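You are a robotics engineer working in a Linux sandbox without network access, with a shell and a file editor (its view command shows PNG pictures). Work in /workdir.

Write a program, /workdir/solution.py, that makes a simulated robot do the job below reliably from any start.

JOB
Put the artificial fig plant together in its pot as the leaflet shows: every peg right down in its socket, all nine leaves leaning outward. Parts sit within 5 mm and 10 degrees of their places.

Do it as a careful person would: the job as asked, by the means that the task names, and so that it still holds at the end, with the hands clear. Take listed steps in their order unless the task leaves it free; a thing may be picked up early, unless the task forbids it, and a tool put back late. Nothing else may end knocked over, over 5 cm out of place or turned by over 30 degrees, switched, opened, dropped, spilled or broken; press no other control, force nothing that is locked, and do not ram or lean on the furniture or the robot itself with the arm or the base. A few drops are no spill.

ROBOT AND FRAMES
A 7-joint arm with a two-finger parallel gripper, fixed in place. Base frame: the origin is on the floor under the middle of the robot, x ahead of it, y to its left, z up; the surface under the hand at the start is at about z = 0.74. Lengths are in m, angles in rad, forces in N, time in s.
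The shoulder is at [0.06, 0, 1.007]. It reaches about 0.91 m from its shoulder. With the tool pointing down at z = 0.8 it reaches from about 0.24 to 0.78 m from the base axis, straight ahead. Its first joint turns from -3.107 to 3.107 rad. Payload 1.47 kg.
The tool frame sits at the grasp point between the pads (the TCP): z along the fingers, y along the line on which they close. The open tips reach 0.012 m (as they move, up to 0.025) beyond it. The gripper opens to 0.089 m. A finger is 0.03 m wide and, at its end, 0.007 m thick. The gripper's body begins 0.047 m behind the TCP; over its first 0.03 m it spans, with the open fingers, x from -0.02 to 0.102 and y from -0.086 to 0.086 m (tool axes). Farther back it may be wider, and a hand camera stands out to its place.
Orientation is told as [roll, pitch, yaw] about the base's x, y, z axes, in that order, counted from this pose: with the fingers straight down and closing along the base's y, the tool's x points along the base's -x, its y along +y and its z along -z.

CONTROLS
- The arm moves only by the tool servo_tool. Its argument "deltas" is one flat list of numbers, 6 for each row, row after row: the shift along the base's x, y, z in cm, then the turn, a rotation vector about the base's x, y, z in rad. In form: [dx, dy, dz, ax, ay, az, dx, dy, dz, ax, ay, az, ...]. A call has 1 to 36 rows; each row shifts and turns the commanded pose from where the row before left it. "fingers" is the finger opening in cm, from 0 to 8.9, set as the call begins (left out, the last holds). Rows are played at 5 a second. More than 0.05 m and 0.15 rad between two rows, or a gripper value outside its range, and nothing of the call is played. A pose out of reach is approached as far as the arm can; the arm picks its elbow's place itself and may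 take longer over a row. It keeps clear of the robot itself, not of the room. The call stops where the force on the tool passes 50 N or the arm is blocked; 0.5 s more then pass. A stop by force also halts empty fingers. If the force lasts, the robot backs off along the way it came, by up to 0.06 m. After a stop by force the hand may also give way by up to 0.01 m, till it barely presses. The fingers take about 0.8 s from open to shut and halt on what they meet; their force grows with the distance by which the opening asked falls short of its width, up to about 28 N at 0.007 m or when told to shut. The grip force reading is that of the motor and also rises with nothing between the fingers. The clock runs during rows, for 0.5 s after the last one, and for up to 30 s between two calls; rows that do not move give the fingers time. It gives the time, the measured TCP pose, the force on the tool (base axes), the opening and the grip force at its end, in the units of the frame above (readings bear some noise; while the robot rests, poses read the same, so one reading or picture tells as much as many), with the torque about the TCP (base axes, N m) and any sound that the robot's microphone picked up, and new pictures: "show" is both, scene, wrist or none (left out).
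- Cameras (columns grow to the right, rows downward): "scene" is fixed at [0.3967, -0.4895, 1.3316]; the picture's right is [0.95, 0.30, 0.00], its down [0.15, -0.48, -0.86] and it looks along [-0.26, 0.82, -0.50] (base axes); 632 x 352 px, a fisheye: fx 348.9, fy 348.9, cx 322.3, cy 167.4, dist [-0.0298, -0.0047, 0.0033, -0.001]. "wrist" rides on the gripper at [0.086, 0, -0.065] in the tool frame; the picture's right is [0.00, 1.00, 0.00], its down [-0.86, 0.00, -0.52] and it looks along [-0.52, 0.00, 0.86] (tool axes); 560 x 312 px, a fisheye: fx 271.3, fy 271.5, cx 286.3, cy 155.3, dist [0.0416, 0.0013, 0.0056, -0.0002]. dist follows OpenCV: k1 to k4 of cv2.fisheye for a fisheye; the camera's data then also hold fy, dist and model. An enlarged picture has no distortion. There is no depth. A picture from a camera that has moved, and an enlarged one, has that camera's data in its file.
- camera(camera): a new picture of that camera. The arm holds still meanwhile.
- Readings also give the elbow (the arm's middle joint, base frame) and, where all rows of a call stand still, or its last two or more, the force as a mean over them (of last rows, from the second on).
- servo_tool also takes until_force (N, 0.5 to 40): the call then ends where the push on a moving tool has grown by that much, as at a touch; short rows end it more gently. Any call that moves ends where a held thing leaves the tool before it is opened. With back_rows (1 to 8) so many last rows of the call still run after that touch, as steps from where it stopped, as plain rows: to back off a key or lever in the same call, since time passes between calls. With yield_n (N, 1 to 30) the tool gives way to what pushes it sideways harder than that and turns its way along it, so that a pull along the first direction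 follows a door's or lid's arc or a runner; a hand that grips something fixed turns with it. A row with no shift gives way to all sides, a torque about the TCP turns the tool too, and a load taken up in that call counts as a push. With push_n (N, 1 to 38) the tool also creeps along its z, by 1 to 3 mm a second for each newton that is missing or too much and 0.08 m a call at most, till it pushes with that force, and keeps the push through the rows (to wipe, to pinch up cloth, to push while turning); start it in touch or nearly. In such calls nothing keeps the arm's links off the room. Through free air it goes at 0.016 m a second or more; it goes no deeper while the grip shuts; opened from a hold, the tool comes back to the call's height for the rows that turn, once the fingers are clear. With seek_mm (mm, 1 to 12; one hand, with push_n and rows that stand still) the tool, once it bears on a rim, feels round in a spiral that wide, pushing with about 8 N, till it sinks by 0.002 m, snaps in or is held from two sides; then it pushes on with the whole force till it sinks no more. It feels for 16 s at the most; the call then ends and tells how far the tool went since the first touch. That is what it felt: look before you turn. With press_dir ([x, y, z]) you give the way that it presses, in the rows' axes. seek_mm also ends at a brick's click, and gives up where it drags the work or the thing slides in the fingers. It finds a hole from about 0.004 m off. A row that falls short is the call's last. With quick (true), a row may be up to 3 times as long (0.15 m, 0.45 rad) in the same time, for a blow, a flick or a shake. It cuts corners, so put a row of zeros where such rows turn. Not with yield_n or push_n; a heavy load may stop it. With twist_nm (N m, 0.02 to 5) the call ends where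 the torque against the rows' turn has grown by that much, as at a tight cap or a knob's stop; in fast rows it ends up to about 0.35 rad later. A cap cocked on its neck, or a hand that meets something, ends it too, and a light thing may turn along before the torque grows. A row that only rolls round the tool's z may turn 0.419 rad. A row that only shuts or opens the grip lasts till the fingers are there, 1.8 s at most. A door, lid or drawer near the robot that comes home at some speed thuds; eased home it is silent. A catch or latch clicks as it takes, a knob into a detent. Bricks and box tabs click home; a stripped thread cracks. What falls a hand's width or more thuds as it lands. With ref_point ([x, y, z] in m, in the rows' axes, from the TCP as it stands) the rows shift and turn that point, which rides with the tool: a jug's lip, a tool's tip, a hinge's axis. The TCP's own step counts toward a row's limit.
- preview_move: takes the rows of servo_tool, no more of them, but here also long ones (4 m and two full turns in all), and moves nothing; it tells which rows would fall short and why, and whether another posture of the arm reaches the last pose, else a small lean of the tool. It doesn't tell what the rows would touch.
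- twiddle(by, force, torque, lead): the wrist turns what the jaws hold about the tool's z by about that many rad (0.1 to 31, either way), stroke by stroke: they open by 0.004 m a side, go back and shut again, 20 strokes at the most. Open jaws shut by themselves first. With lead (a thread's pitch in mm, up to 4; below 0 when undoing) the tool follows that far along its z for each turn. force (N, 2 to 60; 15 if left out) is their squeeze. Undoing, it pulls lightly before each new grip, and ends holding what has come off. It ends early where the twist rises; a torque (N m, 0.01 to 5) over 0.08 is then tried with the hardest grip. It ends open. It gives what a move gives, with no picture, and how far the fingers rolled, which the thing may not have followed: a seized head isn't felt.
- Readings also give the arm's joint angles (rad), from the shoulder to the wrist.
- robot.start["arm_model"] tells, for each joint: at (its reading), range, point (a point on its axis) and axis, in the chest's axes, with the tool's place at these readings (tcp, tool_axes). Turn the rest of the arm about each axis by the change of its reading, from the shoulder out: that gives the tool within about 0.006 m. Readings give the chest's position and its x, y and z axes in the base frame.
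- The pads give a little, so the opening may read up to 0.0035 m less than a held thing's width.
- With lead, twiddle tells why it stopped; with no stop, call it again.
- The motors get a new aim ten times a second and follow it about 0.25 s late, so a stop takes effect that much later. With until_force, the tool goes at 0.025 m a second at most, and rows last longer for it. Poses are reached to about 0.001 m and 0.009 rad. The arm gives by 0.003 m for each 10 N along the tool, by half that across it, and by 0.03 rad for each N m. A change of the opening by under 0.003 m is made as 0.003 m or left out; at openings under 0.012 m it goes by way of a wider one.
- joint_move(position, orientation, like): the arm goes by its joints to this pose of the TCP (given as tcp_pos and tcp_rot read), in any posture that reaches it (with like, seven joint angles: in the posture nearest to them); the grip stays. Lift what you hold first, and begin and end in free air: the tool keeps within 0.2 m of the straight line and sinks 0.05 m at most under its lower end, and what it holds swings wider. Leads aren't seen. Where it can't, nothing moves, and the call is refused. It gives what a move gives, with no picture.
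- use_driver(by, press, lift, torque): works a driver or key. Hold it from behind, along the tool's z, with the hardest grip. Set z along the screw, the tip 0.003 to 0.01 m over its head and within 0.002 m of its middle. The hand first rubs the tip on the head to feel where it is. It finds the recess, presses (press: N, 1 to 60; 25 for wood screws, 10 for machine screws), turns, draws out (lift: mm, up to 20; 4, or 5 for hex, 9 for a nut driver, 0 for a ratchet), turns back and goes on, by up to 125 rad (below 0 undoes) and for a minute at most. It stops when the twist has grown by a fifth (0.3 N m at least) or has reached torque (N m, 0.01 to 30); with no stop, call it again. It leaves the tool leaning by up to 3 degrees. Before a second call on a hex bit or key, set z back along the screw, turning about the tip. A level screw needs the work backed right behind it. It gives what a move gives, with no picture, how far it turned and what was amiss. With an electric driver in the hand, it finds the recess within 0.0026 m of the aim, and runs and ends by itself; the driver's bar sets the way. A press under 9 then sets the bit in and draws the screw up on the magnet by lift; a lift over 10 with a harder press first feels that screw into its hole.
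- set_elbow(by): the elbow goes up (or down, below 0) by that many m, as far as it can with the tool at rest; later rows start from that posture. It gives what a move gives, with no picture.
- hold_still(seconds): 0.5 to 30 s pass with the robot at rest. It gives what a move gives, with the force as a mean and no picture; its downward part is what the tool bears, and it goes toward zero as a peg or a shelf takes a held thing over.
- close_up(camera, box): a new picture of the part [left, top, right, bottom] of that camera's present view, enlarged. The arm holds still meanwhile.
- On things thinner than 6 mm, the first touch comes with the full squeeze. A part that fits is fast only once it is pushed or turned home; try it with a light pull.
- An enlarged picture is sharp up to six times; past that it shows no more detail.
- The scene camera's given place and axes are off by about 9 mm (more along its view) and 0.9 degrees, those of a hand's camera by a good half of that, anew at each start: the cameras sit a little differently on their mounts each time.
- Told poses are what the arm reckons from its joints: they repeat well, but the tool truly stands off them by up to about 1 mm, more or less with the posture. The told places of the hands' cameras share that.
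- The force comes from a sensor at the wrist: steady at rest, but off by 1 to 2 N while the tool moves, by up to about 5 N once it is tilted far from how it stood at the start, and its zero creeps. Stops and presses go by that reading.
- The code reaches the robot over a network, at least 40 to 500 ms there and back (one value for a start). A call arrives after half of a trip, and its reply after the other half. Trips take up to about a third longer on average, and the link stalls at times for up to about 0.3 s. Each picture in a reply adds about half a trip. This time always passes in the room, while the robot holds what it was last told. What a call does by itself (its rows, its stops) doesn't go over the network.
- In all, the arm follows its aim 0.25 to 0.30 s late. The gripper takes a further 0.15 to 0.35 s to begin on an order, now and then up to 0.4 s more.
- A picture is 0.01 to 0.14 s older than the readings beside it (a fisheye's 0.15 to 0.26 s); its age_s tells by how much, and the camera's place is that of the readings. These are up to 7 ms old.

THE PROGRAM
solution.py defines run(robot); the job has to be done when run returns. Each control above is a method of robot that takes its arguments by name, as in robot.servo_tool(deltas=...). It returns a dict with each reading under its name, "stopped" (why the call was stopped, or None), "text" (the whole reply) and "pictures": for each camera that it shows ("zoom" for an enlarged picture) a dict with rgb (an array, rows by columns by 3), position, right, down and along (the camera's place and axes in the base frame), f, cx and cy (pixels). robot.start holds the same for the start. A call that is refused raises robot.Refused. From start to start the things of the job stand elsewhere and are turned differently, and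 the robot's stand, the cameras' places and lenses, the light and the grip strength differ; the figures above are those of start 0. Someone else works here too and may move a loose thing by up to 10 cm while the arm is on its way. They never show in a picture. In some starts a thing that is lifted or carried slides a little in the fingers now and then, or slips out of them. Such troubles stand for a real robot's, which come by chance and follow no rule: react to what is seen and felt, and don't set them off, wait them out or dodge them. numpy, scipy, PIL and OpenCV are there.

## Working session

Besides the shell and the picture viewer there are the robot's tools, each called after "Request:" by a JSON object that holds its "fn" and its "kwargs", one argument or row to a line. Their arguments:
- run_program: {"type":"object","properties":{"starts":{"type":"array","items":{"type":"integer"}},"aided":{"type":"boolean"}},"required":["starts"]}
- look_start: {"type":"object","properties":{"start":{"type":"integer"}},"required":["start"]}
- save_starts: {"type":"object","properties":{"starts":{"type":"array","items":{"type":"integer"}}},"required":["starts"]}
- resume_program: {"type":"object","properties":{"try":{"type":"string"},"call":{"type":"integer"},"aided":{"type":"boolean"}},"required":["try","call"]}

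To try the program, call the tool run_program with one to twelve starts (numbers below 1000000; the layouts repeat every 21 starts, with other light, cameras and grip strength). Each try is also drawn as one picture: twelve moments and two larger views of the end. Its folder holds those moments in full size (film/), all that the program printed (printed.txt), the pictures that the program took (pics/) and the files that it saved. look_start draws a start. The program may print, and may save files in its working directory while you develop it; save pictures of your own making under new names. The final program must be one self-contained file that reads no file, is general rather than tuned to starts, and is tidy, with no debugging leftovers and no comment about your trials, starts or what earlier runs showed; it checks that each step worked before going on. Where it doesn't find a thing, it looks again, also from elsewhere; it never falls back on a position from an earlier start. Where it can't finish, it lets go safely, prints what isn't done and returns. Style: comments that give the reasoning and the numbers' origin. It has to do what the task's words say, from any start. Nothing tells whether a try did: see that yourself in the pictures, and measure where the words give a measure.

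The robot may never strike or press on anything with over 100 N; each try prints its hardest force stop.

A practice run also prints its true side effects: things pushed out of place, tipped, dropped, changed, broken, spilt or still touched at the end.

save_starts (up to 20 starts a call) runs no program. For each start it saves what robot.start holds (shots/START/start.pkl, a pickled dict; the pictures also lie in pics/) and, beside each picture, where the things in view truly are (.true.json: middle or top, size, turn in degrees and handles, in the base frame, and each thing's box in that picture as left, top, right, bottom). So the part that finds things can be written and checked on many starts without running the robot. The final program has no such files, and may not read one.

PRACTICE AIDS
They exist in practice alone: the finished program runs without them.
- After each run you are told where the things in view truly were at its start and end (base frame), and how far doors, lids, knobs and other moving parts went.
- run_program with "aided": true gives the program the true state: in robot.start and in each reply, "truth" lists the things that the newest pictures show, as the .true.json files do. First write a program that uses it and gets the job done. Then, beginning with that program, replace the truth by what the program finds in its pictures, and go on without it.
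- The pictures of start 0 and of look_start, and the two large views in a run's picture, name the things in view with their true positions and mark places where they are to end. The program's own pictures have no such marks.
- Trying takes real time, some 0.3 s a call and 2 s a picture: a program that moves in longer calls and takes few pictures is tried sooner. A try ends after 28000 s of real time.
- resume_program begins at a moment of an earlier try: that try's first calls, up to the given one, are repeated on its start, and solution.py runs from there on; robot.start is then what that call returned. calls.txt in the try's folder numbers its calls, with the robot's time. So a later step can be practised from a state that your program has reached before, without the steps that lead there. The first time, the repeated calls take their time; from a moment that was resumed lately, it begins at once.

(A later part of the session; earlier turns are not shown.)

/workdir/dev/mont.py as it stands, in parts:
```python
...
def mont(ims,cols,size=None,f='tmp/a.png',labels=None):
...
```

```bash
cd /workdir && cat src/c_arm.py && cat dev/aid.py dev/build.py dev/vm.py && cat tmp/e1.py tmp/e2.py
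```

```text
# ---------------------------------------------------------------- the arm

class Setback(Exception):
    """A step did not go as planned; the caller looks again and tries anew."""


class Joints:
    """The arm's kinematics, from robot.start['arm_model']."""
    SPARE = 0.08  # rad kept from each joint's end

    def __init__(self, start):
        model = start['arm_model']
        chest = pose(np.array(start['chest axes']).T, start['chest position'])
        self.zero = np.array(model['at'])
        self.low, self.high = np.array(model['range']).T + [[self.SPARE], [-self.SPARE]]
        self.points = apply(chest, np.array(model['point']))
        self.axes = unit(np.array(model['axis']) @ chest[:3, :3].T)
        self.tool = pose(told_pose(start)[:3, :3], apply(chest, np.array(model['tcp'])))

    def forward(self, q):
        """The tool's pose, and a point on each joint's axis with its direction."""
        R, t, points, axes = np.eye(3), np.zeros(3), [], []
        for point, axis, angle in zip(self.points, self.axes, q - self.zero):
            points.append(R @ point + t)
            axes.append(R @ axis)
            R = R @ rot(axis * angle)
            t = points[-1] - R @ point
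        return pose(R, t) @ self.tool, np.array(points), np.array(axes)

    def solve(self, T, q=None):
        """Joint angles for a tool pose, near q or else with the elbow up; None where there are none."""
        if norm(T[:3, 3] - 0.25 * T[:3, 2] - self.points[1]) > 0.74:  # the wrist is beyond the stretched arm
            return None
        if q is None:
            q = np.array([bearing(T[:3, 3] - 0.25 * T[:3, 2] - self.points[1]), 0.2, 0, 1.7, 0, 1.3, 0])
            R = self.forward(q)[0][:3, :3]
            axis = np.cross(R[:, 2], T[:3, 2])
            R = rot(unit(axis) * np.arctan2(norm(axis), R[:, 2] @ T[:3, 2])) @ R
            q[6] = np.arctan2(T[:3, 0] @ R[:, 1], T[:3, 0] @ R[:, 0])
            found = self.solve(T, q)
            if found is None and abs(q[6]) > 2.4:  # near the last joint's end: try its other end
                found = self.solve(T, np.r_[q[:6], -q[6]])
            return found
        q = np.clip(q, self.low, self.high)
        for count in range(40):
            now, points, axes = self.forward(q)
            miss = np.r_[T[:3, 3] - now[:3, 3], 0.3 * cv2.Rodrigues(T[:3, :3] @ now[:3, :3].T)[0][:, 0]]
            if norm(miss) < 0.5 * MM and count > 5:
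                return q
            J = np.r_[np.cross(axes, now[:3, 3] - points).T, 0.3 * axes.T]
            wish = np.array([0, 0, -0.4 * q[2] * (count < 5), 0, 0, 0, 0])
            for _ in range(2):  # a joint at its end is left out and the others make up for it
                step = wish + J.T @ np.linalg.solve(J @ J.T + 1e-4 * np.eye(6), miss - J @ wish)
                stuck = (q >= self.high) & (step > 0) | (q <= self.low) & (step < 0)
                if not stuck.any():
                    break
                J[:, stuck] = 0
            q = np.clip(q + step * min(1, 0.5 / (np.abs(step).max() + 1e-9)), self.low, self.high)
        return None

    def links(self, q):
        """Centres of balls, 0.06 m in radius, that cover the arm from the elbow to the wrist."""
        tool, points, axes = self.forward(q)
        bend = points[4] - axes[4] * ((points[4] - points[3]) @ axes[4])
        chain = [points[3], bend, points[4], apply(tool, UP * -0.25)]
        return np.concatenate([np.linspace(a, b, n) for a, b, n in zip(chain, chain[1:], (2, 7, 3))])


def told_pose(reply):
    return pose(Rotation.from_euler('xyz', reply['tcp_rot']).as_matrix() @ DOWN, reply['tcp_pos'])


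def between(A, B, f):
    return pose(rot(rotvec(B[:3, :3] @ A[:3, :3].T) * f) @ A[:3, :3], A[:3, 3] + (B[:3, 3] - A[:3, 3]) * f)


class Hand:
    """Moves the tool and takes pictures. T is the tool's pose: the joint readings are coarse (0.7 mm), so it
    comes from the camera's place in the last picture and the shifts commanded since."""

    def __init__(self, robot):
        self.robot = robot
        self.joints = Joints(robot.start)
        self.error = np.eye(4)
        self.lens = View(robot.start['pictures']['wrist'], robot.start['width'], self.error)
        self.reply, self.T = robot.start, self.lens.tool

    @property
    def opening(self):
        return self.reply['width']

    @property
    def q(self):
        return np.array(self.reply['joint angles'])

    @property
    def force(self):
        return np.array(self.reply['wrist_force'])

    def note(self, reply, aim):
        """Takes in a reply, and tells whether the tool got to its aim."""
        self.reply = reply
        distance, angle = apart(told_pose(reply), aim)
        arrived = not reply['stopped'] and distance < 4 * MM and angle < 0.03
        self.T = aim if arrived else told_pose(reply)
        return arrived

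    def follow(self, path, step=0.045, swing=0.14, rest=0, opening=None, **how):
        """Goes through the poses of a path in straight rows, then stands for `rest` rows."""
        poses = [self.T]
        for B in path:
            A = poses[-1]
            distance, angle = apart(A, B)
            n = int(np.ceil(max(distance / step, angle / swing, 1e-3)))
            poses += [between(A, B, (k + 1) / n) for k in range(n)]
        poses += poses[-1:] * rest
        if opening is not None:
            how['fingers'] = float(opening * 100)
        for first in range(0, len(poses) - 1, 36):
            part = poses[first:first + 37]
            rows = [np.r_[(B[:3, 3] - A[:3, 3]) * 100, rotvec(B[:3, :3] @ A[:3, :3].T)] for A, B in zip(part, part[1:])]
            if not self.note(self.robot.servo_tool(deltas=np.ravel(rows).tolist(), **how), part[-1]):
                return False
        return True

    def grip(self, opening, rest=1):
        self.follow([], rest=rest, opening=opening)
        return self.opening

    def repose(self, T, q):
        """Goes to a pose by the joints, to get into the posture q."""
        angles = Rotation.from_matrix(T[:3, :3] @ DOWN).as_euler('xyz')
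        try:
            return self.note(self.robot.joint_move(position=T[:3, 3].tolist(), orientation=angles.tolist(),
                                                   like=q.tolist()), T)
        except self.robot.Refused:
            return False

    def look(self, at=None, margin=0.0):
        """A wrist picture; enlarged round the points `at` (base frame) and `margin` metres more, if given."""
        if at is None:
            reply = self.robot.camera(camera='wrist')
        else:
            X = apply(inv(self.T @ MOUNT @ self.error), np.atleast_2d(at))
            u = np.clip(self.lens.pixels(X), 0, self.lens.size)
            # Past six times (94 px of the fisheye picture) an enlargement shows no more detail.
            side = np.clip(np.ptp(u, axis=0).max() + 2 * margin / norm(X).min() * self.lens.f[0], 94, self.lens.size[1])
            corner = np.clip((u.min(0) + u.max(0) - side) / 2, 0, self.lens.size - side)
            reply = self.robot.close_up(camera='wrist', box=np.r_[corner, corner + side].astype(int).tolist())
        view = View(next(iter(reply['pictures'].values())), self.opening, self.error)
        self.T = view.tool
        return view

    def calibrate(self, views, thing=None):
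        """Finds how the camera truly sits, from the fingers' outlines and, if given, from a thing that the views
        show from several sides."""
        links = []
        for view in views:
            links += [(view, FINGER, lambda x, F=F: inv(MOUNT @ self.error @ twist(x[:6])) @ F, np.zeros((0, 3, 3)))
                      for F in view.fingers()]
            if thing:
                links.append((view, thing.shape, lambda x, told=view.told:
                              inv(told @ self.error @ twist(x[:6])) @ thing.T @ twist(x[6:]), view.screen([])))
        if thing:
            x, traces = align(links, np.multiply([1, 1, 1, 0.4, 0.4, 0.4, 2, 2, 2, 0.3, 0.3, 2], ([MM] * 3 + [DEG] * 3) * 2),
                              2.5 * MM, starts=8)
            thing.T = thing.T @ twist(x[6:])
        else:  # the mount is off by about 6 mm and half a degree
            x, traces = align(links, [6 * MM] * 3 + [0.5 * DEG] * 3, 14 * MM, starts=300, count=400)
        self.error = self.error @ twist(x[:6])
        for view in views:
            view.T = view.told @ self.error
        return agreement(traces)


def viewpoint(target, distance, heading, slant, above=0.0):
    """The tool's pose that puts the camera at a distance from a target, facing along `heading` and `slant` from
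    straight down, with the target `above` rad from the picture's middle towards the fingers."""
    R = (turn(z=heading) @ turn(y=above + 31.13 * DEG - slant))[:3, :3] @ DOWN
    ray = np.array([np.cos(heading) * np.sin(slant), np.sin(heading) * np.sin(slant), -np.cos(slant)])
    return pose(R, target - ray * distance - R @ MOUNT[:3, 3])
# ---- development helpers
import pickle, time, os
def overlay(view,traces,z=1,flip=True):
    im=cv2.resize((255*(view.rgb/255.)**0.75).astype(np.uint8),None,fx=z,fy=z,interpolation=cv2.INTER_CUBIC)
    for t in traces:
        if t.view is view:
            for u,h in zip(t.u,t.hits()):
                x,y=np.round((u+0.5)*z-0.5).astype(int); im[y:y+2,x:x+2]=(255,255,0) if h else (255,0,0)
    return np.ascontiguousarray(im[::-1,::-1] if flip else im)
NSHOT=[0]
def shot(name,view,things=()):
    NSHOT[0]+=1
    cv2.imwrite('v%03d_%s.jpg'%(NSHOT[0],name.replace(' ','_')),overlay(view,[t for th in things for t in getattr(th,'traces',[])])[...,::-1])
def six(T): return np.round(np.r_[T[:3,3]/MM,rotvec(T[:3,:3])/DEG],2).tolist()
def from_truth(t):
    n=t['name']; c=np.array(t['centre']); R=turn(z=t['yaw']*DEG)
    if 'leaflet' in n: return Thing('leaflet',None,shift(c[0],c[1],0.74)@R@turn(z=np.pi/2))
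    if 'holder' in n: return Thing('holder',None,shift(c[0],c[1],0.74)@R@turn(z=np.pi/2))
    if 'pot' in n: return Thing('pot',None,shift(c[0],c[1],0.74)@R@turn(z=60*DEG))
    if 'gravel' in n: return Thing('gravel',None,shift(c[0],c[1],c[2]-0.008))
    if 'bud' in n: return Thing('bud',None,shift(c[0],c[1],c[2]-0.0185))
    if 'trunk' in n:
        th=Thing('trunk',LENGTHS.index(n.split()[0])); m=apply(turn(z=60*DEG),th.shape.corners); m=(m.min(0)+m.max(0))/2
        th.T=shift(*c)@R@shift(*-m)@turn(z=60*DEG); return th
    if 'leaf' in n:
        th=Thing('leaf',SIZES.index(n.split()[0])); th.T=shift(*c)@R@turn(y=t['tilt']*DEG)@shift(*-th.shape.middle); return th
import sys,glob
src=''.join(open(f).read() for f in sorted(glob.glob('/workdir/src/*.py')))
open('/workdir/dev/lib.py','w').write(src)
if len(sys.argv)>1:
    open('/workdir/solution.py','w').write(src+''.join('\n\n'+open(f).read() for f in sys.argv[1:] if f!='final'))
import sys,glob,cv2; sys.path.insert(0,'/workdir/dev')
from mont import mont
fs=sorted(glob.glob(sys.argv[1]+'/v*.jpg')); idx=eval(sys.argv[2]) if len(sys.argv)>2 else range(len(fs))
if isinstance(idx,str): fs=[f for f in fs if idx in f]
else: fs=[fs[i] for i in idx if i<len(fs)]
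mont([cv2.imread(f)[...,::-1] for f in fs],int(sys.argv[3]) if len(sys.argv)>3 else 4,int(sys.argv[4]) if len(sys.argv)>4 else 400,labels=[f.split('/')[-1][1:-4] for f in fs])
def grasp(zc,psi,beta,u,d,w):
    return shift(z=zc*MM)@turn(z=psi*DEG)@turn(y=-beta*DEG)@pose(DOWN)@shift(-u*MM,0,d*MM-tip_reach(w*MM))
class X:
  def __init__(s,robot):
    s.r=robot; s.h=Hand(robot); s.h.calibrate([View(robot.start['pictures']['wrist'],robot.start['width'],np.eye(4))])
    s.things=[t for t in map(from_truth,robot.start['truth']) if t]
  def get(s,kind,size=None,xy=None):
    c=[t for t in s.things if t.kind==kind and t.size==size]
    return c[0] if xy is None else min(c,key=lambda t:norm(t.middle[:2]-xy))
  def travel(s,T,z,**kw):
    h=s.h; qb=h.joints.solve(T); qa=h.q; A=h.T
    if qb is None: raise Setback('ik')
    path=[]
    for f in np.linspace(0,1,9):
        P=between(A,T,f); P[:3,:3]=h.joints.forward(qa+(qb-qa)*f)[0][:3,:3] if 0<f<1 else P[:3,:3]; P[2,3]=max(z,P[2,3]); path.append(P)
    ok=h.follow(path+[T],rest=2,**kw)
    if not ok: print('travel short',h.reply['text'])
  def say(s,tag):
    r=s.h.reply; print(tag,'t',r['time'],'p',r['tcp_pos'],'F',r['wrist_force'],'M',r['moment'],'w',r['width'],'g',r['grip_force'],r['stopped'],{k:v for k,v in r.items() if k not in('text','truth','pictures','time','tcp_pos','tcp_rot','wrist_force','moment','width','grip_force','stopped','joint angles','elbow','chest position','chest axes') and not k.startswith('joints allow')})
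  def calib(s):
    h=s.h; pot=s.get('pot'); c=apply(pot.T,UP*0.085); az=bearing(c); V=[]
    h.repose(h.T,h.joints.solve(h.T))
    for d,hd,sl,ab,w in [(0.30,110,25,0.0,0.06),(0.17,170,25,0.1,0.03),(0.17,250,30,0.1,0.015)]:
        s.travel(viewpoint(c,d,az+hd*DEG,sl*DEG,ab),0.95,opening=w); V.append(h.look(c,0.06))
    V.append(h.look(apply(h.T,UP*0.01),0.03))
    print('pot',fit(pot,V,[],[3,3,2,.3,.3,3],6*MM),six(h.error)); print('cal',h.calibrate(V,pot),six(h.error),six(pot.T))
    for v in V: fit(pot.at(pot.T),[v],[],[1,1,1,.3,.3,1],MM)
  def pick(s,th,G,wopen,back=None):
    h=s.h; back=np.array([0,0,-1.]) if back is None else unit(np.array(back,float))
    s.travel(th.T@G@shift(*back*0.05),0.93,opening=wopen)
    for dist,sg,reach in((0.018,[2,2,2,2,2,2],5*MM),(0,[1,1,1,1,1,1],2*MM)):
        v=h.look(th.cloud(0.01),0.004); T0=th.T; a=fit(th,[v],s.things,sg,reach); print(' see',th.name,round(a,2),six(inv(T0)@th.T)); shot('see',v,[th])
        h.follow([th.T@G@shift(*back*dist)],step=0.012,rest=2)
    v=h.look(th.cloud(0.01),0.004); T0=th.T; a=fit(th,[v],s.things,[1]*6,1.5*MM); print(' at',round(a,2),six(inv(T0)@th.T),'tool err',six(inv(G)@inv(th.T)@h.T)); shot('at',v,[th])
    s.G=inv(th.T)@h.T; h.grip(0); s.say(' shut')
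    up=th.T[:3,2] if lean(th.T)<0.2 else UP
    h.follow([shift(*up*0.025)@h.T],step=0.006); s.say(' lifted'); h.follow([shift(z=0.03)@h.T],rest=2)
    s.inhand(th,G)
  def inhand(s,th,G,v=None):
    h=s.h; v=v or h.look(apply(h.T@inv(s.G),th.shape.cloud(0.01)),0.004); th.T=h.T@inv(s.G)
    a=fit(th,[v],[],[1,1,1,2,2,2],3*MM,pivot=s.G@shift(z=0.018)); G1=inv(th.T)@h.T; print(' inhand',round(a,2),'change',six(inv(s.G)@G1),'vs plan',six(inv(G)@G1)); s.G=G1; shot('hand',v,[th])
  def hover(s,th,G,base,seat,peg):
    h=s.h; s.travel(base.T@seat@shift(z=peg+0.03)@s.G,base.T[2,3]+0.17)
    for up in (0.012,0.004,0.0015):
        h.follow([base.T@seat@shift(z=peg+up)@s.G],step=0.008,rest=2); s.see(th,G,base,seat)
  def see(s,th,G,base,seat):
    h=s.h; v=h.look(np.r_[apply(h.T@inv(s.G),np.array([[0,0,-0.02],[0,0,0.05]])),apply(base.T@seat,np.array([[0,0,0.]])),apply(base.T,base.shape.cloud(0.01)[base.shape.cloud(0.01)[:,2]>seat[2,3]-0.02])],0.008)
    th.T=h.T@inv(s.G); T0=base.T; b=fit(base,[v],s.things,[1,1,1,.3,.3,1],2*MM); a=fit(th,[v],[base],[.5,.5,.5,1,1,1],1.5*MM,pivot=s.G@shift(z=0.018)); G1=inv(th.T)@h.T
    print(' base',round(b,2),six(inv(T0)@base.T),'held',round(a,2),six(inv(s.G)@G1),'\n   rel',six(inv(base.T@seat)@th.T)); s.G=G1; shot('hover',v,[th,base])
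  def press(s,th,G,base,seat,n=12,dz=0.002,lim=35):
    h=s.h; T=base.T@seat@s.G; z0=(inv(base.T@seat)@h.T@inv(s.G))[2,3]
    for k in range(1,n+1):
        z=z0-k*dz; ok=h.follow([base.T@seat@shift(z=z)@s.G],rest=1); s.say('  z %.1f'%(z/MM))
        if h.force[2]>lim or not ok or z<-0.006: break
    s.see(th,G,base,seat)
  def free(s,th,G,base,seat,w):
    h=s.h; h.grip(w); s.say(' open'); h.follow([shift(z=0.03)@h.T],step=0.008,rest=2); s.say(' up')
    v=h.look(np.r_[th.cloud(0.01),apply(base.T@seat,np.zeros((1,3)))],0.02); b=fit(base,[v],s.things,[1,1,1,.3,.3,1],2*MM); a=fit(th,[v],s.things,[1,1,2,1,1,1],3*MM)
    print(' placed',round(a,2),round(b,2),six(inv(base.T@seat)@th.T)); shot('placed',v,[th,base])
def best_turn(s,base,seats,G):
    def cost(S):
        q=s.h.joints.solve(base.T@S@G); return 9 if q is None else abs(q[6])
    return min(seats,key=cost)
def run(robot):
    s=X(robot); h=s.h; s.calib(); pot=s.get('pot')
    g=s.get('gravel'); G=grasp(11.5,np.degrees(bearing(g.T[:3,3]))+180,0,0,3.5,33); s.pick(g,G,0.05)
    seat=shift(z=POT_FLOOR*MM)@turn(z=-bearing(pot.T[:3,0])); s.hover(g,G,pot,seat,0.0171); s.press(g,G,pot,seat,7,0.003,8); s.free(g,G,pot,seat,0.045)
    t=s.get('trunk',0); G=grasp(58,np.degrees(bearing(t.T[:3,3])-bearing(t.T[:3,0]))+180,0,0,6.5,19); s.pick(t,G,0.036)
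    seat=best_turn(s,pot,[shift(z=POT_BOSS*MM)@turn(z=k*120*DEG) for k in range(3)],G); s.hover(t,G,pot,seat,0.0194); s.press(t,G,pot,seat,16); s.free(t,G,pot,seat,0.03)
    l=s.get('leaf',0,(0.527,0.243)); G=grasp(9,0,12,-5.5,5.5,11); s.pick(l,G,0.024,(0.3,0,-1))
    seat=best_turn(s,t,[turn(z=(60+k*120)*DEG)@shift(0.035,0,0.0485) for k in range(3)],G); s.hover(l,G,t,seat,0.0149); s.press(l,G,t,seat,16,0.0015); s.free(l,G,t,seat,0.02)
    pickle.dump((h.error,[(t.kind,t.size,t.T) for t in s.things]),open('state.pkl','wb'))
def run(robot):
    h=Hand(robot); h.calibrate([View(robot.start['pictures']['wrist'],robot.start['width'],np.eye(4))])
    pot=[t for t in robot.start['truth'] if 'pot' in t['name']]; az0=bearing(pot[0]['centre']) if pot else bearing(h.T[:3,3])
    out=[]; truth={}; first=True
    for r,z,sg,azs in((0.42,1.07,1,np.arange(-70,75,20)),(0.62,1.13,-1,np.arange(60,-65,-20))):
        for k,a in enumerate(az0+azs*DEG):
            T=viewpoint(np.array([r*np.cos(a),r*np.sin(a),z]),0,a+sg*np.pi/2,12*DEG)
            if k==0:
                Tu=shift(z=0.06)@T
                if not h.repose(Tu,h.joints.solve(Tu)): print('repose failed')
            if not h.follow([T],rest=1,opening=0.0): print('short',h.reply['text'])
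            rep=robot.camera(camera='wrist'); P=rep['pictures']['wrist']; out.append(P)
            for t in rep.get('truth') or []: truth[t['name'],tuple(t['centre'])]=t
    pickle.dump(dict(pics=out,truth=list(truth.values()),error=h.error,start={k:v for k,v in robot.start.items()}),open('survey.pkl','wb'))
```

```bash
cd /workdir && cat dev/mont.py dev/viz.py tmp/tab.py tmp/t3.py tmp/s1.py && python tmp/tab.py | cut -c1-200 | head -120; python - <<'E'
import pickle
d=pickle.load(open('runs/010_start21/survey.pkl','rb'))
for t in d['truth']: print(t)
print(d['start'].keys()); print(d['start']['text'][:1500])
E
```

```text
import pickle,numpy as np,cv2,sys
def mont(ims,cols,size=None,f='tmp/a.png',labels=None):
    out=[]
    for i,im in enumerate(ims):
        if size:
            s=size/max(im.shape[:2]); im=cv2.resize(im,None,fx=s,fy=s,interpolation=cv2.INTER_AREA if s<1 else cv2.INTER_CUBIC)
        im=np.ascontiguousarray(im).copy()
        cv2.putText(im,str(labels[i] if labels else i),(4,16),0,0.5,(255,255,0),1)
        out.append(im)
    H=max(i.shape[0] for i in out);W=max(i.shape[1] for i in out)
    rows=(len(out)+cols-1)//cols
    M=np.zeros((rows*H,cols*W,3),np.uint8)
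    for k,im in enumerate(out): M[k//cols*H:k//cols*H+im.shape[0],k%cols*W:k%cols*W+im.shape[1]]=im
    cv2.imwrite(f,M[...,::-1])
def gam(im,g=0.7): return (255*(im/255.)**g).astype(np.uint8)
if __name__=='__main__':
    L=pickle.load(open(sys.argv[1]+'/log.pkl','rb')); idx=eval(sys.argv[2]) if len(sys.argv)>2 else range(len(L))
    mont([gam(L[i]['pic']['rgb'][::-1,::-1] if L[i]['cam']=='wrist' else L[i]['pic']['rgb']) for i in idx],int(sys.argv[3]) if len(sys.argv)>3 else 4,int(sys.argv[4]) if len(sys.argv)>4 else 400,labels=[f"{i} {L[i]['name']}" for i in idx])
import numpy as np,cv2
def overlay(view,traces,z=1,flip=True):
    im=cv2.resize((255*(view.rgb/255.)**0.75).astype(np.uint8),None,fx=z,fy=z,interpolation=cv2.INTER_CUBIC)
    for t in traces:
        if t.view is view:
            for u,h in zip(t.u,t.hits()):
                x,y=np.round((u+0.5)*z-0.5).astype(int); im[y:y+2,x:x+2]=(255,255,0) if h else (255,0,0)
    return np.ascontiguousarray(im[::-1,::-1] if flip else im)
import json
for s in range(20):
    seen={}
    for c in ['scene','wrist']:
        for t in json.load(open(f'shots/{s}/pics/000_{c}.true.json'))['things']:
            seen[(t['name'],tuple(t['centre']))]=t
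    print('== start',s,len(seen))
    for k,t in sorted(seen.items()):
        print('  %-20s'%t['name'],t['centre'],t['yaw'],t['tilt'],t['size'] if 'holder' in t['name'] else '', {a:b for a,b in t.items() if a not in('name','centre','yaw','tilt','size','box','foot_top_z')} or '')
import sys,pickle,glob,json; sys.path.insert(0,'dev')
exec(open('dev/lib.py').read()); exec(open('dev/aid.py').read()); from mont import mont
err,th=pickle.load(open('runs/009_start1/state.pkl','rb')); th=[Thing(*t) for t in th]
fs=sorted(glob.glob('runs/009_start1/pics/*zoom.png'))[4:]
def V(i,w):
    j=json.load(open(fs[i][:-3]+'json')); j['rgb']=cv2.imread(fs[i])[...,::-1]; return View(j,w,err)
s=pickle.load(open('shots/1/start.pkl','rb'))
L=Thing('leaf',0,shift(0.527,0.243,0.797)@turn(y=4*DEG)); L.T=L.T@shift(*-L.shape.middle)
H=[t for t in th if t.kind=='holder']; vs=[V(i,0.024) for i in (18,19,20)]
print(fit(L,vs,H,[2]*6,4*MM),six(L.T))
for v in vs:
    l=L.at(L.T); a=fit(l,[v],H,[2]*6,1.5*MM); print(round(a,2),six(inv(L.T)@l.T))
ims=[overlay(v,L.traces) for v in vs]
v=V(26,0.02); tr=[t for t in th if t.kind=='trunk' and t.size==0][0]; l=[t for t in th if t.kind=='leaf' and t.T[2,3]>0.85][0]; pot=[t for t in th if t.kind=='pot'][0]
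print(fit(tr,[v],th,[1,1,1,2,2,2],4*MM),six(inv(pot.T)@tr.T)); print(fit(l,[v],th,[1,1,1,2,5,2],4*MM,pivot=np.eye(4)),six(inv(tr.T@turn(z=180*DEG)@shift(.035,0,.0485))@l.T))
ims.append(overlay(v,tr.traces+l.traces)); mont(ims,4,450)
import sys; sys.path.insert(0,'dev')
from parts import *
TR=[cloud(trunk(k),7e-4) for k in range(3)]; LF=[cloud(leaf(k),7e-4,[2,3]) for k in range(3)]; LC=[cloud(leaf(k),4e-3) for k in range(3)]
z0=np.cumsum([0]+[t[0] for t in TRUNK])*MM
def seat(k,j): return T_(Rz(D(TRUNK[k][9]+120*j)))@T_(p=(TRUNK[k][6]*MM,0,z0[k+1]-0.016))
def grasp(psi,beta,u,zb,w):
    """finger: camera-side is trunk side; u: collar axis from outer pad edge at the bottom of the overlap; zb: height of overlap's bottom"""
    R=Rz(psi)@Ry(-beta)@R0
    # point of the pad's end edge where the collar's axis crosses it
    return T_(R,np.array([0,0,zb])-R@np.array([u,0,tipz(w)-0.0013]))
if __name__=='__main__':
  w=0.0105
  for k in range(3):
    C=inv(seat(k,0)); tr=tf(C,TR[k]+[0,0,z0[k]]); tr=tr[tr[:,2]>-0.02]
    oth=np.concatenate([tf(C@seat(kk,j),LC[kk]) for kk in range(k+1) for j in range(3) if (kk,j)!=(k,0)])
    print('tier',k)
    for zb in (3,6,9):
      for psi in (0,15,30,60,90):
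        row=[]
        for beta in (-10,0,5,10,15,20,30,45):
            best=(-9,)
            for u in np.arange(-14,2,1.):
                G=inv(grasp(D(psi),D(beta),u*MM,zb*MM,w))
                a=hand_sdf(tf(G,tr),w)[:3].min(); b=hand_sdf(tf(G,LF[k][LF[k][:,2]<0.06]),w)[:4].min()
                if min(a,b)>best[0]: best=(min(a,b),u,G)
            row.append('%5.1f u%3d o%3d'%(best[0]*1e3,best[1],hand_sdf(tf(best[2],np.r_[oth,LC[k][LC[k][:,2]>0.05]]),w).min()*1e3))
        print(zb,'%2d'%psi,' |'.join(row))
== start 0 16
  gravel bed           [0.31, -0.133, 0.748] 79.0 0  
  large plastic leaf   [0.541, 0.312, 0.757] 175.0 31  
  large plastic leaf   [0.588, 0.196, 0.747] -172.0 39  
  large plastic leaf   [0.626, 0.038, 0.744] 125.0 41  
  long trunk piece     [0.354, 0.009, 0.782] -137.0 0  
  medium plastic leaf  [0.509, -0.441, 0.8] 1.0 4  
  medium plastic leaf  [0.548, -0.247, 0.744] -15.0 52  
  medium plastic leaf  [0.591, -0.553, 0.744] 87.0 52  
  medium trunk piece   [0.42, 0.269, 0.782] -133.0 0  
  plastic bud          [0.348, -0.54, 0.784] -89.0 0  
  short trunk piece    [0.386, 0.406, 0.774] 125.0 0  
  small plastic leaf   [0.338, -0.224, 0.744] 15.0 61  
  small plastic leaf   [0.372, -0.411, 0.797] 1.0 3  
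  small plastic leaf   [0.413, -0.538, 0.747] -70.0 64  
  stem holder          [0.425, 0.205, 0.753] -90.0 0 [0.24, 0.18, 0.026] 
  white plant pot      [0.506, -0.116, 0.784] 167.0 0  
== start 1 16
  gravel bed           [0.309, -0.127, 0.748] -119.0 0  
  large plastic leaf   [0.527, 0.243, 0.797] 0.0 4  
  large plastic leaf   [0.602, 0.092, 0.744] 68.0 41  
  large plastic leaf   [0.608, 0.386, 0.744] -26.0 41  
  long trunk piece     [0.361, 0.007, 0.782] -101.0 0  
  medium plastic leaf  [0.551, -0.506, 0.8] 0.0 4  
  medium plastic leaf  [0.551, -0.426, 0.8] 0.0 4  
  medium plastic leaf  [0.551, -0.346, 0.8] 0.0 4  
  medium trunk piece   [0.274, 0.224, 0.777] 17.0 0  
  plastic bud          [0.388, -0.522, 0.784] -90.0 0  
  short trunk piece    [0.375, 0.238, 0.778] 153.0 0  
  small plastic leaf   [0.293, -0.345, 0.744] 45.0 61  
  small plastic leaf   [0.391, -0.471, 0.759] -4.0 62  
  small plastic leaf   [0.394, -0.254, 0.744] -24.0 61  
  stem holder          [0.422, 0.243, 0.753] -90.0 0 [0.24, 0.18, 0.026] 
  white plant pot      [0.496, -0.13, 0.784] -95.0 0  
== start 2 16
  gravel bed           [0.37, -0.151, 0.748] -68.0 0  
  large plastic leaf   [0.638, 0.269, 0.797] -18.0 4  
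  large plastic leaf   [0.686, 0.078, 0.744] -155.0 41  
  large plastic leaf   [0.706, 0.366, 0.747] -18.0 43  
  long trunk piece     [0.326, 0.362, 0.782] 170.0 0  
  medium plastic leaf  [0.601, -0.4, 0.8] -2.0 4  
  medium plastic leaf  [0.604, -0.294, 0.757] -113.0 40  
  medium plastic leaf  [0.638, -0.521, 0.747] -12.0 54  
  medium trunk piece   [0.462, 0.099, 0.777] 128.0 0  
  plastic bud          [0.435, -0.491, 0.784] -92.0 0  
  short trunk piece    [0.533, 0.419, 0.778] 157.0 0  
  small plastic leaf   [0.33, -0.331, 0.744] 95.0 61  
  small plastic leaf   [0.455, -0.396, 0.758] -169.0 52  
  small plastic leaf   [0.509, -0.259, 0.747] 26.0 64  
  stem holder          [0.511, -0.397, 0.753] -92.0 0 [0.24, 0.18, 0.026] 
  white plant pot      [0.557, -0.1, 0.784] -37.0 0  
== start 3 16
  gravel bed           [0.239, 0.335, 0.748] 108.0 0  
  large plastic leaf   [0.065, 0.743, 0.744] -132.0 44  
  large plastic leaf   [0.195, 0.697, 0.797] 45.0 4  
  large plastic leaf   [0.449, 0.658, 0.744] 69.0 41  
  long trunk piece     [0.123, 0.415, 0.782] -168.0 0  
  medium plastic leaf  [0.53, 0.406, 0.747] 57.0 54  
  medium plastic leaf  [0.584, 0.319, 0.8] 56.0 4  
  medium plastic leaf  [0.749, 0.129, 0.744] 21.0 52  
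  medium trunk piece   [0.264, 0.497, 0.756] 89.0 65  
  plastic bud          [0.572, 0.131, 0.784] -34.0 0  
  short trunk piece    [0.299, 0.444, 0.764] 129.0 65  
  small plastic leaf   [0.345, 0.215, 0.744] 141.0 61  
  small plastic leaf   [0.523, 0.247, 0.749] -15.0 61  
  small plastic leaf   [0.612, 0.186, 0.747] -22.0 64  
  stem holder          [0.533, 0.245, 0.753] -34.0 0 [0.24, 0.18, 0.026] 
  white plant pot      [0.383, 0.42, 0.784] -128.0 0  
== start 4 16
  gravel bed           [0.553, -0.032, 0.748] 91.0 0  
  large plastic leaf   [0.575, 0.547, 0.744] 144.0 41  
  large plastic leaf   [0.582, 0.354, 0.797] 2.0 4  
  large plastic leaf   [0.585, 0.266, 0.797] 2.0 4  
  long trunk piece     [0.37, 0.052, 0.782] -136.0 0  
  medium plastic leaf  [0.545, -0.362, 0.8] -6.0 4  
  medium plastic leaf  [0.554, -0.283, 0.8] -6.0 4  
  medium plastic leaf  [0.615, -0.138, 0.744] -160.0 54  
  medium trunk piece   [0.754, 0.403, 0.777] 169.0 0  
  plastic bud          [0.381, -0.36, 0.784] -96.0 0  
  short trunk piece    [0.337, 0.61, 0.764] 130.0 65  
  small plastic leaf   [0.415, -0.299, 0.797] -6.0 3  
  small plastic leaf   [0.472, -0.09, 0.744] 6.0 61  
  small plastic leaf   [0.527, -0.21, 0.759] 9.0 63  
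  stem holder          [0.464, -0.273, 0.753] -96.0 0 [0.24, 0.18, 0.026] 
  white plant pot      [0.545, 0.135, 0.784] 37.0 0  
== start 5 16
  gravel bed           [0.305, 0.322, 0.748] 8.0 0  
  large plastic leaf   [0.13, 0.812, 0.797] 45.0 4  
  large plastic leaf   [0.192, 0.75, 0.797] 45.0 4  
  large plastic leaf   [0.347, 0.561, 0.744] 157.0 41  
  long trunk piece     [-0.054, 0.586, 0.782] 112.0 0  
  medium plastic leaf  [0.604, 0.337, 0.8] 42.0 4  
  medium plastic leaf  [0.657, 0.277, 0.8] 42.0 4  
  medium plastic leaf  [0.71, 0.217, 0.8] 42.0 4  
  medium trunk piece   [0.059, 0.438, 0.777] 97.0 0  
  plastic bud          [0.599, 0.097, 0.784] -48.0 0  
  short trunk piece    [0.014, 0.73, 0.778] -27.0 0  
  small plastic leaf   [0.443, 0.26, 0.747] -7.0 65  
  small plastic leaf   [0.485, 0.115, 0.745] -20.0 63  
  small plastic leaf   [0.629, 0.18, 0.749] -53.0 61  
  stem holder          [0.59, 0.217, 0.753] -48.0 0 [0.24, 0.18, 0.026] 
  white plant pot      [0.445, 0.41, 0.784] -30.0 0  
== start 6 16
  gravel bed           [0.407, -0.06, 0.748] 157.0 0  
  large plastic leaf   [0.581, 0.255, 0.797] 0.0 4  
  large plastic leaf   [0.657, 0.121, 0.744] -78.0 41  
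  large plastic leaf   [0.728, 0.412, 0.744] -5.0 41  
  long trunk piece     [0.388, 0.425, 0.782] -109.0 0  
  medium plastic leaf  [0.585, -0.468, 0.753] 156.0 44  
  medium plastic leaf  [0.586, -0.335, 0.754] 148.0 50  
  medium plastic leaf  [0.612, -0.249, 0.752] -76.0 61  
  medium trunk piece   [0.456, 0.23, 0.782] 71.0 0  
  plastic bud          [0.457, -0.434, 0.784] -94.0 0  
  short trunk piece    [0.393, 0.064, 0.774] 93.0 0  
  small plastic leaf   [0.31, -0.31, 0.744] 114.0 61  
  small plastic leaf   [0.383, -0.24, 0.744] 15.0 61  
  small plastic leaf   [0.488, -0.371, 0.797] -4.0 3  
  stem holder          [0.475, 0.255, 0.753] -90.0 0 [0.24, 0.18, 0.026] 
  white plant pot      [0.55, -0.061, 0.784] -92.0 0  
== start 7 16
{'name': 'white plant pot', 'centre': [0.506, -0.116, 0.784], 'size': [0.103, 0.103, 0.089], 'yaw': 167.0, 'tilt': 0, 'foot_top_z': [0.74, 0.829]}
{'name': 'gravel bed', 'centre': [0.31, -0.133, 0.748], 'size': [0.089, 0.089, 0.016], 'yaw': 79.0, 'tilt': 0, 'foot_top_z': [0.74, 0.756]}
{'name': 'long trunk piece', 'centre': [0.354, 0.009, 0.782], 'size': [0.067, 0.076, 0.084], 'yaw': -137.0, 'tilt': 0, 'foot_top_z': [0.74, 0.824]}
{'name': 'large plastic leaf', 'centre': [0.626, 0.038, 0.744], 'size': [0.119, 0.076, 0.098], 'yaw': 125.0, 'tilt': 41, 'foot_top_z': [0.668, 0.82]}
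{'name': 'large plastic leaf', 'centre': [0.588, 0.196, 0.747], 'size': [0.119, 0.076, 0.098], 'yaw': -172.0, 'tilt': 39, 'foot_top_z': [0.671, 0.822]}
{'name': 'large plastic leaf', 'centre': [0.541, 0.312, 0.757], 'size': [0.119, 0.076, 0.098], 'yaw': 175.0, 'tilt': 31, 'foot_top_z': [0.684, 0.829]}
{'name': 'medium trunk piece', 'centre': [0.42, 0.269, 0.782], 'size': [0.06, 0.067, 0.075], 'yaw': -133.0, 'tilt': 0, 'foot_top_z': [0.745, 0.82]}
{'name': 'medium plastic leaf', 'centre': [0.548, -0.247, 0.744], 'size': [0.087, 0.061, 0.102], 'yaw': -15.0, 'tilt': 52, 'foot_top_z': [0.678, 0.81]}
{'name': 'medium plastic leaf', 'centre': [0.509, -0.441, 0.8], 'size': [0.087, 0.061, 0.102], 'yaw': 1.0, 'tilt': 4, 'foot_top_z': [0.746, 0.854]}
{'name': 'medium plastic leaf', 'centre': [0.591, -0.553, 0.744], 'size': [0.087, 0.061, 0.102], 'yaw': 87.0, 'tilt': 52, 'foot_top_z': [0.678, 0.81]}
{'name': 'short trunk piece', 'centre': [0.386, 0.406, 0.774], 'size': [0.052, 0.058, 0.067], 'yaw': 125.0, 'tilt': 0, 'foot_top_z': [0.74, 0.807]}
{'name': 'small plastic leaf', 'centre': [0.338, -0.224, 0.744], 'size': [0.061, 0.045, 0.095], 'yaw': 15.0, 'tilt': 61, 'foot_top_z': [0.695, 0.794]}
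{'name': 'small plastic leaf', 'centre': [0.372, -0.411, 0.797], 'size': [0.061, 0.045, 0.095], 'yaw': 1.0, 'tilt': 3, 'foot_top_z': [0.748, 0.847]}
{'name': 'small plastic leaf', 'centre': [0.413, -0.538, 0.747], 'size': [0.061, 0.045, 0.095], 'yaw': -70.0, 'tilt': 64, 'foot_top_z': [0.699, 0.795]}
{'name': 'plastic bud', 'centre': [0.348, -0.54, 0.784], 'size': [0.015, 0.015, 0.072], 'yaw': -89.0, 'tilt': 0, 'foot_top_z': [0.748, 0.82]}
{'name': 'stem holder', 'centre': [0.419, -0.443, 0.753], 'size': [0.24, 0.18, 0.026], 'yaw': -89.0, 'tilt': 0, 'foot_top_z': [0.74, 0.766]}
{'name': 'stem holder', 'centre': [0.425, 0.205, 0.753], 'size': [0.24, 0.18, 0.026], 'yaw': -90.0, 'tilt': 0, 'foot_top_z': [0.74, 0.766]}
{'name': 'leaflet', 'centre': [0.789, -0.311, 0.873], 'size': [0.42, 0.193, 0.265], 'yaw': -94.0, 'tilt': 0, 'foot_top_z': [0.74, 1.005]}
dict_keys(['stopped', 'text', 'time', 'tcp_pos', 'tcp_rot', 'wrist_force', 'moment', 'width', 'grip_force', 'joint angles', 'elbow', 'chest position', 'chest axes', 'truth', 'pictures', 'arm_model'])
time: 0.0
tcp_pos: [0.3848, -0.2575, 1.0642]
tcp_rot: [0.0, 0.0, 0.0]
wrist_force: [0.0, 0.0, 0.0]
moment: [0.0, 0.0, 0.0]
width: 0.0888
grip_force: 0.1
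joint angles: [-0.62, -0.22, -0.044, 1.995, -0.01, 1.368, 2.48]
elbow: [0.0482, 0.0059, 1.3041]
chest position: [-0.0001, 0.0, 1.007]
chest axes: [[1.0, -0.0002, 0.0], [0.0002, 1.0, 0.0], [0.0, 0.0, 1.0]]Exception ignored on flushing sys.stdout:
BrokenPipeError: [Errno 32] Broken pipe
```

View /workdir/start0/pics/000_scene.png

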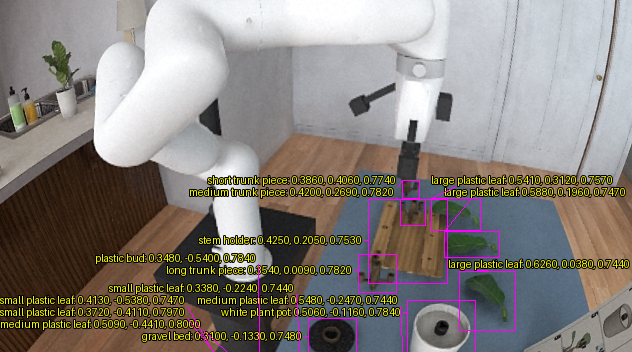

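```bash
cd /workdir && python tmp/tab.py | sed -n '120,400p' | awk '/==/{printf "\n%s\n",$0;next}{gsub(/plastic |piece |white plant |stem /,""); gsub(/ +/," "); gsub(/, /,","); gsub(/\[0.24,0.18,0.026\]/,""); gsub(/0\./,"."); printf "%s;",$0}'; python - <<'E'
import pickle,sys
sys.path.insert(0,'dev')
from mont import *
d=pickle.load(open('runs/010_start23/survey.pkl','rb'))
mont([p['rgb'][::-1,::-1] for p in d['pics']],3,560)
E
```

```text
== start 7 16
 gravel bed [.672,.077,.748] -102.0 0 ; large leaf [.619,.257,.749] -23.0 45 ; large leaf [.679,.501,.744] 147.0 44 ; large leaf [.692,.357,.797] -14.0 4 ; long trunk [.359,.187,.782] -132.0 0 ; medium leaf [.571,-.422,.744] -137.0 52 ; medium leaf [.574,-.129,.744] 132.0 54 ; medium leaf [.598,-.281,.747] 26.0 54 ; medium trunk [.571,.409,.782] -106.0 0 ; bud [.4,-.365,.784] -88.0 0 ; short trunk [.327,.312,.774] -112.0 0 ; small leaf [.324,-.3,.744] -98.0 61 ; small leaf [.422,-.236,.797] 2.0 3 ; small leaf [.467,-.092,.754] 77.0 125 ; holder [.47,-.267,.753] -88.0 0  ; pot [.505,.089,.784] -78.0 0 ;
== start 8 16
 gravel bed [.324,.067,.748] -57.0 0 ; large leaf [.531,.355,.797] .0 4 ; large leaf [.595,.233,.744] 177.0 41 ; large leaf [.7,.425,.744] -9.0 41 ; long trunk [.299,.19,.782] 16.0 0 ; medium leaf [.556,-.176,.8] 7.0 4 ; medium leaf [.565,-.255,.8] 7.0 4 ; medium leaf [.574,-.335,.8] 7.0 4 ; medium trunk [.398,.561,.778] 41.0 0 ; bud [.414,-.369,.784] -83.0 0 ; short trunk [.277,.504,.774] -65.0 0 ; small leaf [.242,-.114,.737] -13.0 71 ; small leaf [.271,-.31,.744] 10.0 61 ; small leaf [.391,-.2,.759] 11.0 61 ; holder [.475,-.266,.753] -83.0 0  ; pot [.521,.091,.784] 23.0 0 ;
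== start 9 15
 gravel bed [.296,-.035,.748] -146.0 0 ; large leaf [.474,.147,.748] -171.0 37 ; large leaf [.495,.458,.744] 3.0 41 ; large leaf [.531,.255,.797] .0 4 ; long trunk [.286,.127,.782] -14.0 0 ; medium leaf [.53,-.189,.744] -115.0 52 ; medium leaf [.552,-.312,.744] -33.0 52 ; medium leaf [.573,-.483,.744] -92.0 52 ; medium trunk [.327,.455,.777] 103.0 0 ; short trunk [.258,.276,.774] 78.0 0 ; small leaf [.285,-.191,.746] -101.0 64 ; small leaf [.369,-.407,.759] -57.0 50 ; small leaf [.402,-.305,.761] -64.0 51 ; holder [.425,.255,.753] -9.0 0  ; pot [.469,.013,.784] 82.0 0 ;
== start 10 16
 gravel bed [.295,-.035,.748] -92.0 0 ; large leaf [.487,.106,.797] -12.0 4 ; large leaf [.505,.311,.745] -105.0 45 ; large leaf [.506,.192,.797] -12.0 4 ; long trunk [.689,.357,.782] 132.0 0 ; medium leaf [.484,-.428,.755] 147.0 42 ; medium leaf [.548,-.197,.744] -4.0 52 ; medium leaf [.581,-.292,.744] 85.0 52 ; medium trunk [.364,.232,.782] 92.0 0 ; bud [.343,-.47,.784] -9.0 0 ; short trunk [.304,.454,.774] 6.0 0 ; small leaf [.323,-.273,.757] 31.0 49 ; small leaf [.416,-.198,.744] -43.0 61 ; small leaf [.431,-.314,.759] 52.0 50 ; holder [.416,-.374,.753] -9.0 0  ; pot [.448,-.024,.784] 176.0 0 ;
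== start 11 16
 gravel bed [.248,-.287,.748] 102.0 0 ; large leaf [.531,.255,.797] .0 4 ; large leaf [.621,.093,.744] -122.0 41 ; large leaf [.711,.291,.744] -6.0 41 ; long trunk [.393,.051,.782] 75.0 0 ; medium leaf [.476,-.465,.754] -177.0 51 ; medium leaf [.518,-.351,.8] 1.0 4 ; medium leaf [.612,-.24,.744] 17.0 52 ; medium trunk [.4,.153,.782] 19.0 0 ; bud [.357,-.45,.784] -89.0 0 ; short trunk [.513,.068,.774] 3.0 0 ; small leaf [.366,-.273,.759] 15.0 54 ; small leaf [.383,-.385,.797] 1.0 3 ; small leaf [.385,-.159,.744] -4.0 61 ; holder [.425,.255,.753] -9.0 0  ; pot [.544,-.113,.784] -164.0 0 ;
== start 12 16
 gravel bed [.359,-.004,.748] 98.0 0 ; large leaf [.497,.412,.744] 16.0 41 ; large leaf [.705,.146,.797] 11.0 4 ; large leaf [.722,.059,.797] 11.0 4 ; long trunk [.598,.041,.787] -128.0 0 ; medium leaf [.557,-.371,.747] -65.0 54 ; medium leaf [.609,-.245,.744] -8.0 52 ; medium leaf [.638,-.52,.744] 55.0 52 ; medium trunk [.362,.442,.777] -139.0 0 ; bud [.393,-.51,.784] -88.0 0 ; short trunk [.394,.14,.774] -77.0 0 ; small leaf [.29,-.383,.736] -18.0 70 ; small leaf [.418,-.445,.797] 2.0 3 ; small leaf [.436,-.1,.744] 56.0 61 ; holder [.602,.125,.753] -79.0 0  ; pot [.557,-.105,.784] -54.0 0 ;
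== start 13 16
 gravel bed [.565,.417,.748] -49.0 0 ; large leaf [.254,.781,.744] 58.0 41 ; large leaf [.324,.659,.744] 137.0 41 ; large leaf [.363,.529,.797] 45.0 4 ; long trunk [.529,.2,.782] -165.0 0 ; medium leaf [.611,.294,.744] 118.0 52 ; medium leaf [.731,.107,.8] 48.0 4 ; medium leaf [.813,-.001,.755] 177.0 45 ; medium trunk [.371,.248,.777] -157.0 0 ; bud [.692,-.079,.784] -42.0 0 ; short trunk [.064,.627,.774] 53.0 0 ; small leaf [.545,.057,.759] 17.0 63 ; small leaf [.615,.027,.797] 48.0 3 ; small leaf [.744,-.059,.747] -55.0 64 ; holder [.226,.516,.753] -45.0 0  ; pot [.462,.333,.784] -52.0 0 ;
== start 14 16
 gravel bed [.356,.084,.748] -91.0 0 ; large leaf [.606,.347,.797] -12.0 4 ; large leaf [.624,.433,.797] -12.0 4 ; large leaf [.642,.519,.797] -12.0 4 ; long trunk [.636,.205,.782] -35.0 0 ; medium leaf [.602,-.056,.744] 179.0 52 ; medium leaf [.61,-.328,.744] 153.0 52 ; medium leaf [.655,-.156,.744] 1.0 52 ; medium trunk [.349,.411,.777] -166.0 0 ; bud [.317,-.242,.784] -11.0 0 ; short trunk [.44,.228,.774] -131.0 0 ; small leaf [.364,-.191,.797] -2.0 3 ; small leaf [.386,-.131,.797] -2.0 3 ; small leaf [.408,-.071,.797] -2.0 3 ; holder [.52,.454,.753] -102.0 0  ; pot [.494,.076,.784] 16.0 0 ;
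== start 15 15
 gravel bed [.427,.223,.748] -55.0 0 ; large leaf [.288,.554,.797] 4.0 4 ; large leaf [.289,.711,.744] 5.0 41 ; large leaf [.511,.556,.744] 123.0 41 ; long trunk [.267,.415,.787] 52.0 0 ; medium leaf [.662,.262,.8] 53.0 4 ; medium leaf [.726,.213,.8] 53.0 4 ; medium leaf [.79,.165,.8] 53.0 4 ; medium trunk [.344,.321,.778] 15.0 0 ; bud [.704,.025,.784] -37.0 0 ; short trunk [.136,.563,.778] -59.0 0 ; small leaf [.517,.042,.744] -52.0 61 ; small leaf [.614,-.079,.744] -76.0 61 ; small leaf [.656,.053,.759] -126.0 63 ; pot [.556,.36,.784] 117.0 0 ;
== start 16 16
 gravel bed [.436,.048,.748] -89.0 0 ; large leaf [.608,.515,.744] -45.0 44 ; large leaf [.635,.313,.797] .0 4 ; large leaf [.635,.401,.797] .0 4 ; long trunk [.386,.215,.782] -16.0 0 ; medium leaf [.562,-.093,.744] 162.0 52 ; medium leaf [.6,-.359,.8] 1.0 4 ; medium leaf [.636,-.269,.744] -11.0 54 ; medium trunk [.344,.475,.778] -116.0 0 ; bud [.442,-.403,.784] -8.0 0 ; short trunk [.344,.337,.774] 115.0 0 ; small leaf [.367,-.332,.754] -84.0 125 ; small leaf [.465,-.048,.744] 45.0 61 ; small leaf [.497,-.283,.749] -86.0 61 ; holder [.498,-.296,.753] -8.0 0  ; pot [.571,.126,.784] -124.0 0 ;
== start 17 16
 gravel bed [.366,-.152,.748] -175.0 0 ; large leaf [.638,.039,.797] -2.0 4 ; large leaf [.675,.147,.747] -17.0 43 ; large leaf [.722,.35,.744] 7.0 41 ; long trunk [.36,.031,.782] -51.0 0 ; medium leaf [.556,-.375,.753] -157.0 46 ; medium leaf [.56,-.483,.754] 148.0 46 ; medium leaf [.561,-.664,.744] -17.0 52 ; medium trunk [.513,.14,.782] -19.0 0 ; bud [.43,-.5,.784] -88.0 0 ; short trunk [.334,.211,.774] -12.0 0 ; small leaf [.329,-.361,.744] 152.0 61 ; small leaf [.452,-.307,.797] 2.0 3 ; small leaf [.455,-.435,.797] 2.0 3 ; holder [.501,-.402,.753] -88.0 0  ; pot [.539,-.149,.784] -68.0 0 ;
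== start 18 16
 gravel bed [.347,-.124,.748] -76.0 0 ; large leaf [.581,.255,.797] .0 4 ; large leaf [.666,.418,.744] -8.0 41 ; large leaf [.695,.103,.744] 114.0 41 ; long trunk [.365,.136,.782] 91.0 0 ; medium leaf [.482,-.457,.8] 3.0 4 ; medium leaf [.529,-.299,.747] -176.0 50 ; medium leaf [.548,-.189,.744] -2.0 52 ; medium trunk [.398,.438,.777] -26.0 0 ; bud [.32,-.481,.784] -87.0 0 ; short trunk [.325,.23,.774] 132.0 0 ; small leaf [.341,-.351,.797] 3.0 3 ; small leaf [.344,-.415,.797] 3.0 3 ; small leaf [.351,-.247,.747] 113.0 64 ; holder [.475,.255,.753] -9.0 0  ; pot [.537,-.059,.784] 93.0 0 ;
== start 19 16
 gravel bed [.407,-.05,.748] -74.0 0 ; large leaf [.59,.364,.757] -14.0 31 ; large leaf [.598,.132,.744] 36.0 44 ; large leaf [.598,.241,.797] -2.0 4 ; long trunk [.452,.139,.787] -62.0 0 ; medium leaf [.598,-.362,.744] 176.0 54 ; medium leaf [.632,-.226,.744] 2.0 52 ; medium leaf [.646,-.551,.744] -77.0 52 ; medium trunk [.44,.245,.782] 1.0 0 ; bud [.394,-.548,.784] -8.0 0 ; short trunk [.421,.386,.774] -162.0 0 ; small leaf [.365,-.25,.744] -133.0 61 ; small leaf [.397,-.418,.797] 1.0 3 ; small leaf [.409,-.481,.797] 1.0 3 ; holder [.492,.246,.753] -92.0 0  ; pot [.593,-.11,.784] 17.0 0 ;
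```

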